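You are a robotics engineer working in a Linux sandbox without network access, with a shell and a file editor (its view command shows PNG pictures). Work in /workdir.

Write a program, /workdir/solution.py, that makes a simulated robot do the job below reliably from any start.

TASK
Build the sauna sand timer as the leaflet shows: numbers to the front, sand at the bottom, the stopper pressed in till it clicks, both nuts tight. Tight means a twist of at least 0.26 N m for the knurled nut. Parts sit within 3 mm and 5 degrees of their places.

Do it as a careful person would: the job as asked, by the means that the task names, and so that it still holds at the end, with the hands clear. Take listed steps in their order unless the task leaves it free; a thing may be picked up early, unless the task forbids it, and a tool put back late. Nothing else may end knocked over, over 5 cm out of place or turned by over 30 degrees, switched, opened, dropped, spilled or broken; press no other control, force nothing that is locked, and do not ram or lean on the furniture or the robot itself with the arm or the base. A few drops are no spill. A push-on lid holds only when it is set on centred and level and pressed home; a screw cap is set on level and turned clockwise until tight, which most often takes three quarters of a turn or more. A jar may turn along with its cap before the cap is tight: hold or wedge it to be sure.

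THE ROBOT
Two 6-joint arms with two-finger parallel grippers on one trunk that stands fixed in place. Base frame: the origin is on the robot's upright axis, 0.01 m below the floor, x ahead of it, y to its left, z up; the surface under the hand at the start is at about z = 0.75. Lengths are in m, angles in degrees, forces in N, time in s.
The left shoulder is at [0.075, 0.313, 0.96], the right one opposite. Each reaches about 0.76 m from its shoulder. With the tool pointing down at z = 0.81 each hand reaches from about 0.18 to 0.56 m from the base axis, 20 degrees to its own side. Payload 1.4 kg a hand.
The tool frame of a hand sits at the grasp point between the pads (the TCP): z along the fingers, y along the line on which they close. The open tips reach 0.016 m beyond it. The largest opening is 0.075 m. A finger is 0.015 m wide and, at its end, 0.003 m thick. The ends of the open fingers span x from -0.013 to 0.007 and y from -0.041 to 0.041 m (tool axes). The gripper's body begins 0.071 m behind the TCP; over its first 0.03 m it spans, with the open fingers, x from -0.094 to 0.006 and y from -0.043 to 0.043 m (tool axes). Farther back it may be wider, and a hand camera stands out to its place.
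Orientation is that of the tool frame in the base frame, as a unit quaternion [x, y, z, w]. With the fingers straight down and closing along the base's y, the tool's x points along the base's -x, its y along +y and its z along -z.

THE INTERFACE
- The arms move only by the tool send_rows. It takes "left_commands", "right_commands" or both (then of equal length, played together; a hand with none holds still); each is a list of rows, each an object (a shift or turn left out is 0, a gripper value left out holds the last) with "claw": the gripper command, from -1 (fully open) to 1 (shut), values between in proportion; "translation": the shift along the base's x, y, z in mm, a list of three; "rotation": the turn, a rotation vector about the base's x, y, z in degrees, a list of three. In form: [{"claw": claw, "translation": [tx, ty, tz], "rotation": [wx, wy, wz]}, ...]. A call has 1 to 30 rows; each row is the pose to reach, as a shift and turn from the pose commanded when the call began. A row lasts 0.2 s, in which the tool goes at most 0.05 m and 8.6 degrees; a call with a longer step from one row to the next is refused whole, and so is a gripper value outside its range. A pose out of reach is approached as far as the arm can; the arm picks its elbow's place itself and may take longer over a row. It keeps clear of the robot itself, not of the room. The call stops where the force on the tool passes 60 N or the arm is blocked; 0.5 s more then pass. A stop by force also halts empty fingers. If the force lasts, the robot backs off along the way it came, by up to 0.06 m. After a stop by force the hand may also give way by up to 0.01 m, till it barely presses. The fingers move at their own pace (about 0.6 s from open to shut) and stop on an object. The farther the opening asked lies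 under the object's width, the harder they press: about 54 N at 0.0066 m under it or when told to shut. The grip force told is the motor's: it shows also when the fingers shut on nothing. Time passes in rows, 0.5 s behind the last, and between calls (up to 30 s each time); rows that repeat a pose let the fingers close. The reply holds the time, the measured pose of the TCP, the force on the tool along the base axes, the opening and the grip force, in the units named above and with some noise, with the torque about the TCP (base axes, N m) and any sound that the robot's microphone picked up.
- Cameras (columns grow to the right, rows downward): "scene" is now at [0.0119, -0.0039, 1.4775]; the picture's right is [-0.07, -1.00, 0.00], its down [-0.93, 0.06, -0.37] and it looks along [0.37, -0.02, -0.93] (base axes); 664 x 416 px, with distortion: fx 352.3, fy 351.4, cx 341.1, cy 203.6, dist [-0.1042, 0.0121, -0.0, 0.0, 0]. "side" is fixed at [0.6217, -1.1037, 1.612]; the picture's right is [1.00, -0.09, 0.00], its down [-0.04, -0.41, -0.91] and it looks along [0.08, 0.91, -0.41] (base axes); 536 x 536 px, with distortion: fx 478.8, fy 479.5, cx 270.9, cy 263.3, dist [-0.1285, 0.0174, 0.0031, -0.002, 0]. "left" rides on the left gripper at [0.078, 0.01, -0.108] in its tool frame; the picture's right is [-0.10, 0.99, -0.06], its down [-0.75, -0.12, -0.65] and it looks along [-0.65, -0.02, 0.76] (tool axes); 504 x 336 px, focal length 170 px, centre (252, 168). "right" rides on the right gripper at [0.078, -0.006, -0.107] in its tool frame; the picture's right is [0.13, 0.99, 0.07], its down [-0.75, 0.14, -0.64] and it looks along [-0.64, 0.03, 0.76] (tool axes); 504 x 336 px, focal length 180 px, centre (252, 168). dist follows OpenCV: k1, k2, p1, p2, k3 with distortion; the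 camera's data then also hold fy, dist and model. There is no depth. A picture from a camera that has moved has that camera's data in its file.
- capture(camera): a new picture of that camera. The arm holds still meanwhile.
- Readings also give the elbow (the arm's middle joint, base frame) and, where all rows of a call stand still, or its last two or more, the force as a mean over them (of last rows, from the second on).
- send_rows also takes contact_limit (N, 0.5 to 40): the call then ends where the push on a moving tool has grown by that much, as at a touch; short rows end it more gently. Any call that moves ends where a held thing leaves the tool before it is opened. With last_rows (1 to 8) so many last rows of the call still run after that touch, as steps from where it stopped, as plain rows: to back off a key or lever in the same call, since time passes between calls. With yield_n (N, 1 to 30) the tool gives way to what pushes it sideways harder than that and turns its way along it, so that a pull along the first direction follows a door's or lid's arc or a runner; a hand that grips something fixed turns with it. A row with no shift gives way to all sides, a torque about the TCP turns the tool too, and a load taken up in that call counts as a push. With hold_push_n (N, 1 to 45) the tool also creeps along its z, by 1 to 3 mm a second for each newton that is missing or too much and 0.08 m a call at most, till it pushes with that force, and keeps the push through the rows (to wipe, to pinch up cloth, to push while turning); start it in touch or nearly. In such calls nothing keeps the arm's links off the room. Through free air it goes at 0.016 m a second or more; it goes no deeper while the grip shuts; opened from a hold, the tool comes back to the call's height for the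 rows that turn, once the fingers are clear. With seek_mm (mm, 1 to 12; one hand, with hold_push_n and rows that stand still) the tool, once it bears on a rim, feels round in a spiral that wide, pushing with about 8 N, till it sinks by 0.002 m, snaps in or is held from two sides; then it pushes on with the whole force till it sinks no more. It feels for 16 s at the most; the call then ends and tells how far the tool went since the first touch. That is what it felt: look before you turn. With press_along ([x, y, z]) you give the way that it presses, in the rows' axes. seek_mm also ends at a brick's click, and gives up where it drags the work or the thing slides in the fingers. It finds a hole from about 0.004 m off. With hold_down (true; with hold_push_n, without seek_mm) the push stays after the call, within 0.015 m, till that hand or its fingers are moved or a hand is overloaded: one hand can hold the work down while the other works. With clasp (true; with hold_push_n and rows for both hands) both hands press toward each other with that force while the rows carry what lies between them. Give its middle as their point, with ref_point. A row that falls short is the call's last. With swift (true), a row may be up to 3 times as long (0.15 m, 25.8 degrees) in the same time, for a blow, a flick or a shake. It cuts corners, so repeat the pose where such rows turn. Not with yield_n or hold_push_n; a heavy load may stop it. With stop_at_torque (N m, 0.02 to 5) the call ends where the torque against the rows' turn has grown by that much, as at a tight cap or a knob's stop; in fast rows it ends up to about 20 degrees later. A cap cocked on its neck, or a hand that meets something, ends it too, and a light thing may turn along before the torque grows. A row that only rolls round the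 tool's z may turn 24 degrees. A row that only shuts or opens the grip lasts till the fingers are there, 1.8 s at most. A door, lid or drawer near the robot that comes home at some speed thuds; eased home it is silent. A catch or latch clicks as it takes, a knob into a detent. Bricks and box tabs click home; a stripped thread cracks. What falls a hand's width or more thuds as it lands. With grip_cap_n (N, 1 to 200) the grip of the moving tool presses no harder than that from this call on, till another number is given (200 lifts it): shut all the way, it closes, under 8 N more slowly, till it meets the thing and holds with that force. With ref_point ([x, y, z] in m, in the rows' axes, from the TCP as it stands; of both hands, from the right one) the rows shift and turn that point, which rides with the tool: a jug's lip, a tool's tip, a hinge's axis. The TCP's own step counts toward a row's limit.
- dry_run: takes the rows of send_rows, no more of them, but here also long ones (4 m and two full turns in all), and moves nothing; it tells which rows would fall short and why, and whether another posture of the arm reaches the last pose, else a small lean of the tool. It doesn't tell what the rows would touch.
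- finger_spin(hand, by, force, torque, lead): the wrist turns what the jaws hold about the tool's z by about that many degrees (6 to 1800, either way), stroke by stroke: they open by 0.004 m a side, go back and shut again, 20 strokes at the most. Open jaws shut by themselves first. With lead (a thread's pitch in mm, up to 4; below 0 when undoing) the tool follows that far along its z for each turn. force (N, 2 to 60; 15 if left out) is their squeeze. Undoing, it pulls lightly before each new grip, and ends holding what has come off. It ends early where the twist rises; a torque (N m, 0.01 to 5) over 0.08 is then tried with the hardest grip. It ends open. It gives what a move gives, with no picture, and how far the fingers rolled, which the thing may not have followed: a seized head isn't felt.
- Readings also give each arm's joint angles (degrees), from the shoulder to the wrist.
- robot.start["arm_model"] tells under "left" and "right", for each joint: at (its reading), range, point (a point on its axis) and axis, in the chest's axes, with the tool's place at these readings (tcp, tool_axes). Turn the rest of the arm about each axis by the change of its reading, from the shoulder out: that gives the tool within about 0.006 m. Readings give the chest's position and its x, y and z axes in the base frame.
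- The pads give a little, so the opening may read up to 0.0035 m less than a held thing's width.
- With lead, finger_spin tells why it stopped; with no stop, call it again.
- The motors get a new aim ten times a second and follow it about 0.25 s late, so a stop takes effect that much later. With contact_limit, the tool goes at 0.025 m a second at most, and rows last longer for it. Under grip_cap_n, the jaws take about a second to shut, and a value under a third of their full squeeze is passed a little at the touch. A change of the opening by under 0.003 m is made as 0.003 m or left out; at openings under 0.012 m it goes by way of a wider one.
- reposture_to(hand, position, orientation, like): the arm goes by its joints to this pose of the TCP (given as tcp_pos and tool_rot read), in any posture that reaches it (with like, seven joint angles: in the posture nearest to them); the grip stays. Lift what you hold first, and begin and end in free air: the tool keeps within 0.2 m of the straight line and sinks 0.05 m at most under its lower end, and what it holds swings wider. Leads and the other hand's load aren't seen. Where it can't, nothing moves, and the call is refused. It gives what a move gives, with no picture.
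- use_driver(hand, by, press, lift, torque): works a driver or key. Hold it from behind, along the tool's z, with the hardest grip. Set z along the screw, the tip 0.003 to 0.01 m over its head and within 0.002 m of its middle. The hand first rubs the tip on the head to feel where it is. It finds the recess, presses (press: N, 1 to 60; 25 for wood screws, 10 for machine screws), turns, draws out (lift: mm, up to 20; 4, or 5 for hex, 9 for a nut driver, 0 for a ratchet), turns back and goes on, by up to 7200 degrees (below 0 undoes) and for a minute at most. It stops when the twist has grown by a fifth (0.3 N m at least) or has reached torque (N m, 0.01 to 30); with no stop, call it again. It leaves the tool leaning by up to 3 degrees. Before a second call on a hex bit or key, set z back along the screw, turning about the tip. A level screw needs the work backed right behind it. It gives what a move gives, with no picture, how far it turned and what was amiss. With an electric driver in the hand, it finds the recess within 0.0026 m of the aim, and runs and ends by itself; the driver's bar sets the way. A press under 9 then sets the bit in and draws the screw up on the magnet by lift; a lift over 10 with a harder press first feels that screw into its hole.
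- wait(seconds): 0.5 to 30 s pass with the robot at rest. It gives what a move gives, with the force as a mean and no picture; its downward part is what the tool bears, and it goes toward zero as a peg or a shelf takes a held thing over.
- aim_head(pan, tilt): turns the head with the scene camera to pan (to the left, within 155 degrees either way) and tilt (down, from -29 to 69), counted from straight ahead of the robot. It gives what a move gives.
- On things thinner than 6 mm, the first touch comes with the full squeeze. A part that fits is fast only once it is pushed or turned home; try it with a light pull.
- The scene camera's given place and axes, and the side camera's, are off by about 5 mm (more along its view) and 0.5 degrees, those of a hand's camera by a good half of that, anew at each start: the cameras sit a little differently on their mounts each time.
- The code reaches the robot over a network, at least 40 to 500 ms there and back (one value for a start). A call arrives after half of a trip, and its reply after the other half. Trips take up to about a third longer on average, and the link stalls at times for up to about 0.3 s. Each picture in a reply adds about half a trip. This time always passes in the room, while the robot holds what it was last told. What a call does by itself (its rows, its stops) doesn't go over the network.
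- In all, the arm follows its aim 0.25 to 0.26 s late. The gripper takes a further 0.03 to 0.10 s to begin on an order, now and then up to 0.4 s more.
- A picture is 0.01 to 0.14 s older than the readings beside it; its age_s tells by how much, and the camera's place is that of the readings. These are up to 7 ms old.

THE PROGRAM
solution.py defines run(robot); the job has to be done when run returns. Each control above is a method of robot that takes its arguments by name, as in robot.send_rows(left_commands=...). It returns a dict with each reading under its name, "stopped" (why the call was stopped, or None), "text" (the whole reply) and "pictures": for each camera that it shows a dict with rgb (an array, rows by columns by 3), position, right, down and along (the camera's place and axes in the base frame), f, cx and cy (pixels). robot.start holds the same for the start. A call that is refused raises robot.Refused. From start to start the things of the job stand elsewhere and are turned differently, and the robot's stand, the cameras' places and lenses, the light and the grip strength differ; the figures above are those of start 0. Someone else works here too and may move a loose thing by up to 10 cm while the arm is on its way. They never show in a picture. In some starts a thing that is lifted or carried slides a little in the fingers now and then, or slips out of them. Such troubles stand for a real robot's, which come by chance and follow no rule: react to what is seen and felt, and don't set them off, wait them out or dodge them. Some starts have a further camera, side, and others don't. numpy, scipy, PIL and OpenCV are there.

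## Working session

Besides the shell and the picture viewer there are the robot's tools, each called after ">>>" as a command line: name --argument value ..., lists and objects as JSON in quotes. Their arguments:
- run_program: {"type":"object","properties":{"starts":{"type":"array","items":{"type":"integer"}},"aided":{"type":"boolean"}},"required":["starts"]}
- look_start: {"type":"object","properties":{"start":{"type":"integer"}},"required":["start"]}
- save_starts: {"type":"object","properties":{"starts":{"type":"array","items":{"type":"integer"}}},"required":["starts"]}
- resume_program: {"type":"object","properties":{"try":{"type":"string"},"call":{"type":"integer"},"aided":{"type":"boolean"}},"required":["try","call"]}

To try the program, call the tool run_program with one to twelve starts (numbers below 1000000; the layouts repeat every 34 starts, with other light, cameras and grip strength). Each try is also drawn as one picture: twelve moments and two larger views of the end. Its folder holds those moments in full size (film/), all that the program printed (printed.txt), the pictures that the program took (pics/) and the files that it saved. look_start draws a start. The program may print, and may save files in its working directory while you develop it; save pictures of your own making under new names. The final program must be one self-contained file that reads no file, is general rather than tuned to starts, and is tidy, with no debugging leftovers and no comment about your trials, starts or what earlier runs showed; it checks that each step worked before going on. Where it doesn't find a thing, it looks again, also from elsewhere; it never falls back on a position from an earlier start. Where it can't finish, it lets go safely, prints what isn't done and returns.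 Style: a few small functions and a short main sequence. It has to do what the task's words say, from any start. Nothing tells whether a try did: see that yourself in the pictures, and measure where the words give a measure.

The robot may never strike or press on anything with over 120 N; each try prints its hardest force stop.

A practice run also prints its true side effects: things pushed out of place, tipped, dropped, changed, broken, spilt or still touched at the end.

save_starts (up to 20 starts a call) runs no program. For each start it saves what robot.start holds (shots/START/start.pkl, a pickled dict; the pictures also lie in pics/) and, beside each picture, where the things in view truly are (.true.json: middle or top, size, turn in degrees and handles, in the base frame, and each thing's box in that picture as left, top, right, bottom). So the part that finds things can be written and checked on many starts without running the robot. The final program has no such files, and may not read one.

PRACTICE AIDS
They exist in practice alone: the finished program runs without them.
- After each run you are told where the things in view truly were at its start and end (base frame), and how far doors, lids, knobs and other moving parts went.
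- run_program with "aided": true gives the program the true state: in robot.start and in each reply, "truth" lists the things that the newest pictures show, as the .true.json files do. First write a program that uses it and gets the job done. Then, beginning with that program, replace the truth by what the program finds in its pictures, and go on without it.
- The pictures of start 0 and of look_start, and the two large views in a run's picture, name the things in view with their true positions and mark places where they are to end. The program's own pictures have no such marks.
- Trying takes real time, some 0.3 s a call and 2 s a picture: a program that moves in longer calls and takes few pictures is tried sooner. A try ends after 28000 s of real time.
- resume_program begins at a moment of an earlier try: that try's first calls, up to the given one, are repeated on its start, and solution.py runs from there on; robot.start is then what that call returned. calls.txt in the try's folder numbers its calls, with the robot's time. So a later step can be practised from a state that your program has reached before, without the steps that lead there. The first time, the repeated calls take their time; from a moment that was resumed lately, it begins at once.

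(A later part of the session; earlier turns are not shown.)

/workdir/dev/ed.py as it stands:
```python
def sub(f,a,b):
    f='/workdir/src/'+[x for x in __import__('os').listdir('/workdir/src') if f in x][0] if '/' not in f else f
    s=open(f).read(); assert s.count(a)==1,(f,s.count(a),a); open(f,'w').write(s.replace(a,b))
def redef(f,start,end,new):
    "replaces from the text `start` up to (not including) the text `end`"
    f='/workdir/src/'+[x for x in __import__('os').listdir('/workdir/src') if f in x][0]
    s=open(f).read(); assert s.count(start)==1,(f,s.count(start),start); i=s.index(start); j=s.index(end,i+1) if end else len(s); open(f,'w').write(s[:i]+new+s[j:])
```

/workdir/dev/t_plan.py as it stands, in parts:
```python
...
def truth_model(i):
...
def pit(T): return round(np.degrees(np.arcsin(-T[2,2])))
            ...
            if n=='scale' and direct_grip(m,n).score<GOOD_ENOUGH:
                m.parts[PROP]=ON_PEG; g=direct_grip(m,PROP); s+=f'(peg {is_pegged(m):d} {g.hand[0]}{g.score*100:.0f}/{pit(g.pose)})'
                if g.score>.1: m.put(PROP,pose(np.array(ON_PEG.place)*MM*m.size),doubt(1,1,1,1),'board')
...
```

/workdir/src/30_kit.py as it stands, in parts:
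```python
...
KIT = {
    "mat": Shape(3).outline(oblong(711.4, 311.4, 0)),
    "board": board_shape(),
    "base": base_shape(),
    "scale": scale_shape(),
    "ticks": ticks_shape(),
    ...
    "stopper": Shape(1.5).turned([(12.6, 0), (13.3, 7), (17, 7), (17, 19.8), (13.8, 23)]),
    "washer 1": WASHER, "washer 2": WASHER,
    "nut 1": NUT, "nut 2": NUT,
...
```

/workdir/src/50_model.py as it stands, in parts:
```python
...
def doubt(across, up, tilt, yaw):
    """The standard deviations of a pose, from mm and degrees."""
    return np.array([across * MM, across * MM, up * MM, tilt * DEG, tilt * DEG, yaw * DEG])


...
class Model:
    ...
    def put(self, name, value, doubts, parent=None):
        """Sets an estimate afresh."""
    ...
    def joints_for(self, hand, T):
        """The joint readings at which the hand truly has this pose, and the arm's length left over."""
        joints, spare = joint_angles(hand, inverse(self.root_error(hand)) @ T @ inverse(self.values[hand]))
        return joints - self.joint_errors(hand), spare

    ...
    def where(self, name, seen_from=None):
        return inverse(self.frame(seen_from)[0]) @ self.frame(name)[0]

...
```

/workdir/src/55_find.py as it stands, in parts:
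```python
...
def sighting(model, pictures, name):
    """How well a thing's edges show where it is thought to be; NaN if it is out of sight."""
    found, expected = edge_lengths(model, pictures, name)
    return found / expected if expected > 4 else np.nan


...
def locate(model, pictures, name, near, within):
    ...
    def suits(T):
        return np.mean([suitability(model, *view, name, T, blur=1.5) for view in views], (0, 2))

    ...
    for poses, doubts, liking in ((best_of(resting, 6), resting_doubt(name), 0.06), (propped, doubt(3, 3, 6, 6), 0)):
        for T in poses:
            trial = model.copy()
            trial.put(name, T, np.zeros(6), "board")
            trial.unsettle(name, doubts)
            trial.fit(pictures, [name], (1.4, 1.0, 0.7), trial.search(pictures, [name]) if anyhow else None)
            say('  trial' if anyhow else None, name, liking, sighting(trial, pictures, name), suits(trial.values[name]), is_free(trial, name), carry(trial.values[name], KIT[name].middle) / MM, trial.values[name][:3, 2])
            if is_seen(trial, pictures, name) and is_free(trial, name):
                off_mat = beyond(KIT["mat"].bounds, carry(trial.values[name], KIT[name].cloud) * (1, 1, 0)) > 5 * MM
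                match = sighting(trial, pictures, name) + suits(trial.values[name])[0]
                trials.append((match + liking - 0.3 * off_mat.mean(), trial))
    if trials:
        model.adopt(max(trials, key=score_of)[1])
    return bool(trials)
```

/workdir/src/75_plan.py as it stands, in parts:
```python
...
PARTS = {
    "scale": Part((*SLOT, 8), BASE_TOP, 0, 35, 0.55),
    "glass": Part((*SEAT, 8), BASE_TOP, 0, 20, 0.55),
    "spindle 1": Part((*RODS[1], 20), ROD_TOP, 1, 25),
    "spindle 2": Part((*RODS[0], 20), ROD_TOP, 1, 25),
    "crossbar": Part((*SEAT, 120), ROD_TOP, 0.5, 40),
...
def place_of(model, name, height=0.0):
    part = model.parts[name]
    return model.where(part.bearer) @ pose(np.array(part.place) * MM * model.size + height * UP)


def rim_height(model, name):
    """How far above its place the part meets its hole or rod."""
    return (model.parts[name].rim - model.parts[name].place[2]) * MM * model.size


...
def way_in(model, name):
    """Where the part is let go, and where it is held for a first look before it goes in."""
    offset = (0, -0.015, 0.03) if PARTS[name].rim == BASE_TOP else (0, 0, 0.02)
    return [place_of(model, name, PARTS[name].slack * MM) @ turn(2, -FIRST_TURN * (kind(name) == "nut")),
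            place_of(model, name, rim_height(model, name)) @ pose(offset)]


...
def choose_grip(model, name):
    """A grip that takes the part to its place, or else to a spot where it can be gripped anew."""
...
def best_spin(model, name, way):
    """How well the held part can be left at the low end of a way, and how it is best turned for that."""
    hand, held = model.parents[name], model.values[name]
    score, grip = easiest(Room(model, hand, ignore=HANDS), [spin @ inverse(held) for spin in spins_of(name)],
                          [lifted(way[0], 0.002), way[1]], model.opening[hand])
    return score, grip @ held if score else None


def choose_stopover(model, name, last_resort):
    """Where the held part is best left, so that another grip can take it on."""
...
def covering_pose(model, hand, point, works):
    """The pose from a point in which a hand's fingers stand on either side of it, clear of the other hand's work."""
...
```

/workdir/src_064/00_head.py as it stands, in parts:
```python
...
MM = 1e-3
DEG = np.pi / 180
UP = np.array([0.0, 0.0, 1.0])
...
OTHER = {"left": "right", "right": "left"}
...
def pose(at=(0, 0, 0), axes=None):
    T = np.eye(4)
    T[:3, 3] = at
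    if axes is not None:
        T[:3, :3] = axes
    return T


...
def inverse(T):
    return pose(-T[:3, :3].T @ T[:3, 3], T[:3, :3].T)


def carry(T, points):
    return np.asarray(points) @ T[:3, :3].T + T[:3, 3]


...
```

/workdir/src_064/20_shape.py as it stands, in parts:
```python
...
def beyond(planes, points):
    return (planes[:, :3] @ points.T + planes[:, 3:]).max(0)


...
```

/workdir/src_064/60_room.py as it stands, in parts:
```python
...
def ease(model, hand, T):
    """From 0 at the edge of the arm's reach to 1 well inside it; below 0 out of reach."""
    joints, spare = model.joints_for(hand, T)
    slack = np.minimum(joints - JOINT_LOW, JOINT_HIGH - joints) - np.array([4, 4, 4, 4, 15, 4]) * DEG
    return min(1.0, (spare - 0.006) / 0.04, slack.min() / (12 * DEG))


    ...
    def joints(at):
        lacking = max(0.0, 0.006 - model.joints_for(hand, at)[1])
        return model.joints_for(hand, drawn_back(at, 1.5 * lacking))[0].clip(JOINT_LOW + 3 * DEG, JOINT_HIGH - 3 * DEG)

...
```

```bash
cd /workdir/dev; export OMP_NUM_THREADS=1 OPENBLAS_NUM_THREADS=1; grep -c FIRST_NUT ../src/*.py | grep -v ":0"; sed -n 66,82p ../src/20_shape.py; cat > t_cover.py <<'E'
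from t_plan import *
lib.say=lambda *a:0
out=[]
for i in range(34):
    m=truth_model(i); n='nut 1'
    for k in list(PARTS)[:8]: m.put(k,pose(np.array(PARTS[k].place)*MM*m.size),doubt(1,1,1,1),'base')
    s=f'{i}:'
    for leg in range(3):
        g=choose_grip(m,n); s+=f'{g.hand[0]}{g.score*100:.0f}/{pit(g.pose)} '
        m.put(n,inverse(g.pose),np.zeros(6),g.hand); m.opening[g.hand]=g.width
        sc,spin=best_spin(m,n,way_in(m,n))
        if sc>.05: break
        at=inverse(m.where('board'))@choose_stopover(m,n,np.eye(4)); m.put(n,at,np.zeros(6),'board')
    m.joints[g.hand]=m.joints_for(g.hand,way_in(m,n)[1]@spin@g.pose)[0]
    works=[at@spin@g.pose for at in (way_in(m,n)[0],place_of(m,n,rim_height(m,n)))]
    top=carry(m.where('washer 2'),UP*.004)
    try: T=covering_pose(m,OTHER[g.hand],top,works); s+=f'cover {pit(T)} yaw {np.arctan2(T[1,2],T[0,2])/DEG:.0f} ease {ease(m,OTHER[g.hand],pose(top)@T):.1f}'
    except Trouble: s+='NONE'
    out.append(s)
print(' | '.join(out))
E
python t_cover.py
```

```text
../src/75_plan.py:2
../src/80_steps.py:3
        """How far the points lie outside the solids at least."""
        return np.min([beyond(planes, points) for _, planes in self.solids], 0)

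    @cached_property
    def corners(self):
        return np.vstack([corners for corners, _ in self.solids])

    @cached_property
    def bounds(self):
        """The planes of the box round the whole thing."""
        points = np.vstack([self.points, self.corners])
        return np.column_stack([np.vstack([np.eye(3), -np.eye(3)]), np.append(-points.max(0), points.min(0))])

    @cached_property
    def middle(self):
        return (self.points.min(0) + self.points.max(0)) / 2
Traceback (most recent call last):
  File "/workdir/dev/t_cover.py", line 5, in <module>
    m=truth_model(i); n='nut 1'
  File "/workdir/dev/t_plan.py", line 10, in truth_model
    for n in list(KIT)[2:]: m.put(n,inverse(TT['board'])@TT[n],doubt(1,1,1,1),'board')
                                                         ~~^^^
KeyError: 'ticks'
```

```bash
cd /workdir/dev; export OMP_NUM_THREADS=1 OPENBLAS_NUM_THREADS=1; cat > p2.py <<'E'
from ed import *
sub('find','''                off_mat = beyond(KIT["mat"].bounds, carry(trial.values[name], KIT[name].cloud) * (1, 1, 0)) > 5 * MM
                match = sighting(trial, pictures, name) + suits(trial.values[name])[0]
                trials.append((match + liking - 0.3 * off_mat.mean(), trial))''',
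'''                off_mat = beyond(KIT["board"].bounds, carry(trial.values[name], KIT[name].cloud) * (1, 1, 0)) > 0
                match = sighting(trial, pictures, name) + suits(trial.values[name])[0]
                trials.append((match + liking - 0.3 * off_mat.mean(), trial))''')
sub('/workdir/dev/t_plan.py',"for n in list(KIT)[2:]:","for n in ['base',*PARTS]:")
E
PYTHONPATH=. python p2.py; python t_cover.py
```

```text
0:r87/48 cover 46 yaw -80 ease 1.0 | 1:r91/54 NONE | 2:r80/42 cover 46 yaw -80 ease 1.0 | 3:r86/48 NONE | 4:r88/48 NONE | 5:r90/54 NONE | 6:r87/48 NONE | 7:r87/48 NONE | 8:r99/66 NONE | 9:r82/42 cover 46 yaw -90 ease 0.8 | 10:r96/60 NONE | 11:r100/66 NONE | 12:r82/42 cover 46 yaw -80 ease 1.0 | 13:r90/54 NONE | 14:r95/60 NONE | 15:r91/54 NONE | 16:r96/66 NONE | 17:r98/66 NONE | 18:r100/66 NONE | 19:r90/54 NONE | 20:r98/66 NONE | 21:r98/66 NONE | 22:r90/54 NONE | 23:r100/66 NONE | 24:r100/66 NONE | 25:r91/54 NONE | 26:r98/66 NONE | 27:r83/42 cover 46 yaw -90 ease 1.0 | 28:r100/66 NONE | 29:r98/66 NONE | 30:r87/48 cover 46 yaw -70 ease 1.0 | 31:r100/66 NONE | 32:r95/60 NONE | 33:r91/54 NONE
```

```bash
cd /workdir; wc -l src/*.py; cat src/75_plan.py
```

```text
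   101 src/00_head.py
    50 src/10_arm.py
   112 src/20_shape.py
   112 src/30_kit.py
    89 src/40_picture.py
   323 src/50_model.py
   207 src/55_find.py
   129 src/60_room.py
   195 src/65_rig.py
    56 src/70_survey.py
   314 src/75_plan.py
   397 src/80_steps.py
   128 src/85_finish.py
    88 src/87_scale.py
    63 src/90_run.py
  2364 total
# ---------------------------------------------------------------- choosing grips and views

# place: the part's foot (mm) in the frame of what bears it; rim: the height at which it meets its hole or rod;
# slack: how far above its place it is let go; squeeze: N; play: how far off it may be and still go in.
Part = namedtuple("Part", "place rim slack squeeze play bearer", defaults=[0.8, "base"])
PARTS = {
    "scale": Part((*SLOT, 8), BASE_TOP, 0, 35, 0.55),
    "glass": Part((*SEAT, 8), BASE_TOP, 0, 20, 0.55),
    "spindle 1": Part((*RODS[1], 20), ROD_TOP, 1, 25),
    "spindle 2": Part((*RODS[0], 20), ROD_TOP, 1, 25),
    "crossbar": Part((*SEAT, 120), ROD_TOP, 0.5, 40),
    "stopper": Part((*SEAT, 127), 134, 2, 25),
    "washer 1": Part((*RODS[1], 134), ROD_TOP, 5.5, 20),
    "washer 2": Part((*RODS[0], 134), ROD_TOP, 5.5, 20),
    "nut 1": Part((*RODS[1], 138.3), ROD_TOP, 8, 25),
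    "nut 2": Part((*RODS[0], 138.3), ROD_TOP, 8, 25),
}
# A nut jolts the timer as it catches its thread. So the right hand sets the first one on, and the left covers a washer.
FIRST_NUT, FAR_WASHER, ASTRIDE = "nut 1", "washer 2", 0.0145
# The spindle that the scale leans on when it has to be gripped anew, and its place meanwhile.
PROP, ON_PEG = "spindle 1", Part((*SPINDLE_PEGS[1], 0), PEG_TOP, 1, 25, bearer="mat")

# How a part can be pinched: where (mm ahead, aside and up, as the hand comes), its width there, how the hand
# may be pitched (the middle one is the best) and is turned and canted (degrees), and whether it bears a push.
Hold = namedtuple("Hold", "point width pitches yaw cant firm", defaults=(0, 0, True))
ANY, STEEP = range(10, 91, 8), range(42, 91, 6)
HOLDS = {
    "scale": [Hold((0, 0, 97), 50, ANY, yaw) for yaw in (90, 270)]
             + [Hold((-8, 0, 90), 5, ANY, yaw) for yaw in (0, 180)],
    "glass": [Hold((0, 0, z), 26, ANY) for z in (100, 108, 88)],
    "spindle": [Hold((0, 0, z), 21, ANY) for z in (84, 50)],
    "crossbar": [Hold((x, 0, 11.3), 44, STEEP) for x in (0, -25, 25)]
                + [Hold((x, -1.2 * side, 10.8), 46, STEEP, 0, 18 * side) for x in (0, -50) for side in (1, -1)]
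                + [Hold((-2, -17.8 * side, 8.3), 16, (82, 90, 98), 0, 38 * side, False) for side in (1, -1)],
    "stopper": [Hold((0, 0, 18.5), 34, STEEP)],
    "washer": [Hold((0, 0, z), 24, STEEP) for z in (7, 10)],
    "nut": [Hold((0, 0, 12), 26, STEEP)],
}
# For a part that lies on its side: how far above its middle and where along it (mm), its width, and the hand's turns.
LYING_HOLDS = {"scale": (7.5, (53, 90), 50, (90, 270)), "glass": (4, (25,), 26, (0,)), "spindle": (4, (50,), 21, (0,)),
               "stopper": (4, (13,), 34, (0,)), "nut": (4, (7,), 26, (0,))}
FIRST_TURN = 45 * DEG
NUT_OPENING = 0.046
STROKE_STEP = 8
FREE_MAT = [(x, y, 0) for x, y in zip(np.linspace(-0.15, 0.15, 7), itertools.cycle((-0.06, -0.09)))]
STAND_OFF = 0.025
SWEEP = 0.006
# A canted hand meets the mat so much sooner than the crossbar in it.
CANT_DROP = 0.007

# A hand's pose in the part's frame, how well it does (from 0 to 1), and whether it bears a push.
Grip = namedtuple("Grip", "score hand width pose firm")
GOOD_ENOUGH = 0.25


def place_of(model, name, height=0.0):
    part = model.parts[name]
    return model.where(part.bearer) @ pose(np.array(part.place) * MM * model.size + height * UP)


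def rim_height(model, name):
    """How far above its place the part meets its hole or rod."""
    return (model.parts[name].rim - model.parts[name].place[2]) * MM * model.size


def is_in_place(model, name):
    T, within = inverse(place_of(model, name)) @ model.where(name), 11 if kind(name) == "nut" else 4
    return (np.linalg.norm(T[:2, 3]) < within * MM and abs(T[2, 3]) < (1 + within + PARTS[name].slack) * MM
            and T[2, 2] > 0.9 and (name != "scale" or T[1, 1] > 0.9))


def way_in(model, name):
    """Where the part is let go, and where it is held for a first look before it goes in."""
    offset = (0, -0.015, 0.03) if PARTS[name].rim == BASE_TOP else (0, 0, 0.02)
    return [place_of(model, name, PARTS[name].slack * MM) @ turn(2, -FIRST_TURN * (kind(name) == "nut")),
            place_of(model, name, rim_height(model, name)) @ pose(offset)]


def way_down(at, short=0.0):
    return [lifted(at, short), lifted(at, 0.05)]


def spins_of(name):
    """The turns about its foot that leave a part as good as before."""
    return [turn(2, yaw * DEG) for yaw in range(0, 360, {"scale": 360, "crossbar": 180}.get(name, 15))]


def easiest(room, grips, way, width):
    """The score of the grip that best reaches both ends of a way, and that grip."""
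    model, hand, (low, high) = room.model, room.hand, way

    def comfort(grip):
        first = ease(model, hand, low @ grip)
        if first < 0:
            return first
        lean = abs(model.joints_for(hand, low @ grip)[0][4] - np.pi / 2)
        return min(first, ease(model, hand, high @ grip)) * (1 - 0.1 * lean) * trust(model, hand, low @ grip)

    best = (0.0, None)
    for bound, grip in sorted(((comfort(grip), grip) for grip in grips), key=score_of, reverse=True):
        if bound <= best[0]:
            break
        if room.gap(low @ grip, width + SWEEP) > 0.3 * MM:
            gap = min(room.best_opening(lifted(low, height) @ grip, width)[0] for height in (0.007, 0.02))
            best = max(best, (bound * min(1, gap / 0.007), grip), key=score_of)
    return best


def is_lying(model, name):
    return model.where(name)[2, 2] < 0.7 and kind(name) in LYING_HOLDS


def holds_of(model, name):
    if not is_lying(model, name):
        return HOLDS[kind(name)]
    above, alongs, width, yaws = LYING_HOLDS[kind(name)]
    return HOLDS[kind(name)] + [Hold((x, 0, z), width, range(pitch - 40, pitch + 41, 10), yaw, 0, False)
                                for z in alongs for yaw in yaws for x, pitch in ((-above, 0), (above, 180))]


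def grips_at(model, name, way):
    """For either hand and each hold, the best grip on the part if it stood at the low end of a way."""
    holds, model, grips = holds_of(model, name), model.copy(), []
    model.put(name, way[0], np.zeros(6))
    for room in (Room(model, hand, ignore=HANDS) for hand in HANDS):
        for order, hold in enumerate(holds):
            point, width = np.array(hold.point) * MM * model.size, hold.width * MM * model.size
            for pitch in hold.pitches:
                T = turn(2, hold.yaw * DEG) @ pose(point) @ turn(0, hold.cant * DEG) @ turn(1, (90 + pitch) * DEG)
                score, T = easiest(room, [spin @ T @ inverse(PINCH) for spin in spins_of(name)], way, width)
                liking = 1 - 0.03 * order - 0.3 * abs(pitch - np.mean(hold.pitches)) / np.ptp(hold.pitches)
                grips.append(Grip(score * liking, room.hand, width, T, hold.firm))
    return grips


def placing_grips(model, name):
    liking = {"left": 0.15 if name == FIRST_NUT else 1, "right": 1}
    return [grip._replace(score=grip.score * grip.firm * liking[grip.hand])
            for grip in grips_at(model, name, way_in(model, name))]


def best_of_both(taking, leaving):
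    """The grip that does best both for taking a part and for leaving it."""
    scores = np.minimum([grip.score for grip in taking], [grip.score for grip in leaving])
    return taking[scores.argmax()]._replace(score=scores.max())


def direct_grip(model, name):
    return best_of_both(grips_at(model, name, way_down(model.where(name))), placing_grips(model, name))


def is_pegged(model):
    return np.linalg.norm(model.where(PROP, "board")[:3, 3] / model.size / MM - ON_PEG.place) < 4


def resting_spots(model, name):
    """Free spots where the part can be left for a while.

    The scale topples unless it leans on a spindle, and a spindle that is not on its peg bears only a light lean.
    """
    board, spots = model.where("board"), []
    if name == "scale":
        posts, foot, lean = ([PROP], 0.033, 9.5) if is_pegged(model) else (["spindle 1", "spindle 2"], 0.025, 5.5)
        spots += [(post, model.where(post) @ turn(2, yaw * DEG) @ pose((0, foot * side * model.size, 0.4 * MM))
                   @ turn(0, lean * side * DEG)) for post in posts if model.where(post)[2, 2] > 0.99
                  for yaw in range(0, 360, 15 * len(posts)) for side in (1, -1)]
    else:
        spots += [(None, board @ pose(at) @ turn(2, yaw * DEG))
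                  for at in FREE_MAT for yaw in range(0, 360 // len(spins_of(name)), 30)]
    if name == "crossbar":
        on_rails = board @ pose(np.append(np.mean(RAILS, 0), 8) * MM * model.size)
        spots += [("board", on_rails @ turn(2, yaw * DEG)) for yaw in range(-40, 41, 10)]
    if is_lying(model, name):
        spots += [(None, board @ pose(at) @ turn(2, yaw * DEG) @ on_its_side(name) @ turn(2, face * DEG))
                  for at in FREE_MAT for yaw in (-120, -90, 90, 120) for face in (0, 180)[:1 + (name == "scale")]]
    rooms = {prop: Room(model, "left", ignore=(*HANDS, name, prop)) for prop in dict(spots)}
    return [at for prop, at in spots if rooms[prop].tree.query(carry(at, KIT[name].cloud))[0].min() > 0.008]


def stopovers(model, name):
    """For each resting spot: how well the part gets on from there, its pose, and the grips that can leave it there."""
    spots, last = resting_spots(model, name), placing_grips(model, name)
    taking = [grips_at(model, name, way_down(at)) for at in spots]
    leaving = [grips_at(model, name, way_down(at, CANT_DROP)) for at in spots] if name == "crossbar" else taking
    direct = [best_of_both(grips, last).score for grips in taking]
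    return [(max(score, *(0.3 * min(s, best_of_both(grips, g).score) for s, g in zip(direct, leaving))), at, left)
            for score, at, grips, left in zip(direct, spots, taking, leaving)]


def choose_grip(model, name):
    """A grip that takes the part to its place, or else to a spot where it can be gripped anew."""
    options = [direct_grip(model, name)]
    if options[0].score < GOOD_ENOUGH:
        first = grips_at(model, name, way_down(model.where(name)))
        for onward, _, grips in stopovers(model, name):
            grip = best_of_both(first, grips)
            options.append(grip._replace(score=0.35 * min(grip.score, onward)))
    grip = max(options, key=score_of)
    if grip.score <= 0:
        raise Trouble(f"no hand can take the {name} to its place")
    say('grip', name, grip.hand, grip.score, options[0].score, grip.width / MM, np.arcsin(-grip.pose[2, 2]) / DEG)
    return grip


def best_spin(model, name, way):
    """How well the held part can be left at the low end of a way, and how it is best turned for that."""
    hand, held = model.parents[name], model.values[name]
    score, grip = easiest(Room(model, hand, ignore=HANDS), [spin @ inverse(held) for spin in spins_of(name)],
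                          [lifted(way[0], 0.002), way[1]], model.opening[hand])
    return score, grip @ held if score else None


def choose_stopover(model, name, last_resort):
    """Where the held part is best left, so that another grip can take it on."""
    options = [(0.0, last_resort)]
    for onward, at, _ in stopovers(model, name):
        score, spin = best_spin(model, name, way_down(at, CANT_DROP * (name == "crossbar")))
        if score:
            options.append((min(score, onward) + 0.05 * (score + onward), at @ spin))
    return max(options, key=score_of)[1]


def steepest_pose(model, point):
    """The hand whose shut fingers can point down on a point most steeply, and its pose."""
    rooms, spot = [Room(model, hand, ignore=HANDS) for hand in HANDS], pose(point)
    for pitch in range(74, 10, -4):
        poses = [tool_pose((0, 0, 0), yaw * DEG, pitch * DEG) @ inverse(FINGERTIP) for yaw in range(-90, 91, 5)]
        score, T, hand = max(((*easiest(room, poses, [lifted(spot, 0.004), lifted(spot, 0.02)], 0), room.hand)
                              for room in rooms), key=score_of)
        if score > 0.5:
            return hand, spot @ T
    raise Trouble("no hand reaches there")


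def covering_pose(model, hand, point, works):
    """The pose from a point in which a hand's fingers stand on either side of it, clear of the other hand's work."""
    room, spot = Room(model, hand), pose(point)
    for T in works:
        room.add_hand(T, model.opening[OTHER[hand]] + max(PLAYS))
    poses = [turn(2, yaw * DEG) @ tool_pose((2 * MM, 0, 0), 0, pitch * DEG) @ inverse(TOE)
             for yaw in range(-90, 91, 10) for pitch in (46, 54, 62)]
    score, T = easiest(room, poses, [lifted(spot, 0.01), lifted(spot, 0.03)], ASTRIDE)
    if not score:
        raise Trouble(f"the {hand} hand has no room there")
    return T


def prodding_pose(model, way):
    """A hand, and the pose from the scale's place in which its shut fingers touch the back (1) or the front (-1)."""
    place, options = place_of(model, "scale"), []
    for hand, side in SIDE.items():
        room = Room(model, hand, ignore=(*HANDS, "scale"))
        for height, yaw, pitch in itertools.product((55, 75, 90), range(18, 103, 6), (0, 15, 30, 45)):
            T = tool_pose(np.array((-19 * side, 0, height)) * MM * model.size, (90 - yaw * side) * DEG, pitch * DEG)
            T = T @ turn(2, -side * np.pi / 2 if way > 0 else 0) @ pose((0, 0, -0.014))
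            x, y, z = carry(T, FINGER_CLOUD).T / model.size
            T = pose((0, way * (2.5 * MM - min(way * y[(np.abs(x) < 0.026) & (z < 0.106)])) * model.size, 0)) @ T
            touch, ready = place @ T, place @ pose((0, way * STAND_OFF, 0)) @ T
            score = min(ease(model, hand, touch), ease(model, hand, ready))
            if score > 0:
                score = min(score, 0.2 + room.gap(touch, 0) / 0.008, room.gap(ready, 0) / 0.015)
                options.append((score * trust(model, hand, touch), hand, T))
    score, hand, T = max(options, key=score_of, default=(0, None, None))
    if score <= 0:
        raise Trouble("no finger reaches the scale")
    say('prod', score, hand, T[:3, 2], T[:3, 3] / MM)
    return hand, T


def view_pose(model, hand, name, targets, along, works=()):
    """A pose from which the hand's camera sees points at a part along a line, clear of the other hand's work."""
    room, model, worker = Room(model, hand), model.copy(), OTHER[hand]
    fixtures = [other for other in KIT if other not in PARTS or model.parents[other] != "board"]
    for T in works:
        room.add_hand(T, model.opening[worker] + max(PLAYS))
        model.joints[worker] = model.joints_for(worker, T)[0]
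    focus, lens, views = np.mean(targets, 0), model.values[hand + " lens"][:3, 3], []
    distances = [d for d in (0.14, 0.17, 0.21, 0.27, 0.35) if d > 2.2 * np.linalg.norm(targets - focus, axis=1).max()]
    for yaw, slope, distance, aside, above in itertools.product(
            range(-100, 101, 15), (12, 32, 52), distances, (-33, 0, 33), (5, 22)):
        sight = tool_pose(focus, yaw * DEG, slope * DEG)[:3, 2]
        eye = focus - distance * sight
        T = tool_pose(eye, (yaw + aside) * DEG, (slope + 40 - above) * DEG) @ pose(-lens)
        views.append((abs(unit(along) @ sight) / distance, eye, T))
    best = (0.0, None)
    for bound, eye, T in sorted(views, key=score_of, reverse=True):
        if bound <= best[0]:
            break
        if ease(model, hand, T) > 0.2 and room.gap(T, model.opening[hand]) > 0.025:
            model.joints[hand] = model.joints_for(hand, T)[0]
            in_sight = np.mean(~model.hidden(eye, targets, ignore=[name, *fixtures]))
            score = bound * in_sight ** 2 * trust(model, hand, T)
            if score > best[0] and room.way_to(T):
                best = (score, T)
    return best


def longest_stroke(model, name):
    """The hand that can turn a nut farthest in one go, and its poses from the nut's foot, clockwise."""
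    place, strokes = pose(place_of(model, name)[:3, 3]), []
    for hand, pitch in itertools.product(HANDS, range(82, 10, -8)):
        room = Room(model, hand, ignore=(*HANDS, name))
        poses = [tool_pose(UP * 0.0115, yaw * DEG, pitch * DEG) @ inverse(PINCH)
                 for yaw in range(180, -181, -STROKE_STEP)]
        for free, run in itertools.groupby(poses, key=lambda T: ease(model, hand, lifted(place, 0.02) @ T) > 0.3
                                           and room.gap(place @ T, NUT_OPENING) > 0.003):
            run = list(run)
            strokes.append((free * (len(run) - 1) * np.sqrt(pitch) * trust(model, hand, place @ run[0]), hand, run))
    score, hand, stroke = max(strokes, key=score_of)
    if not score:
        raise Trouble(f"no hand can turn {name}")
    return hand, stroke
```

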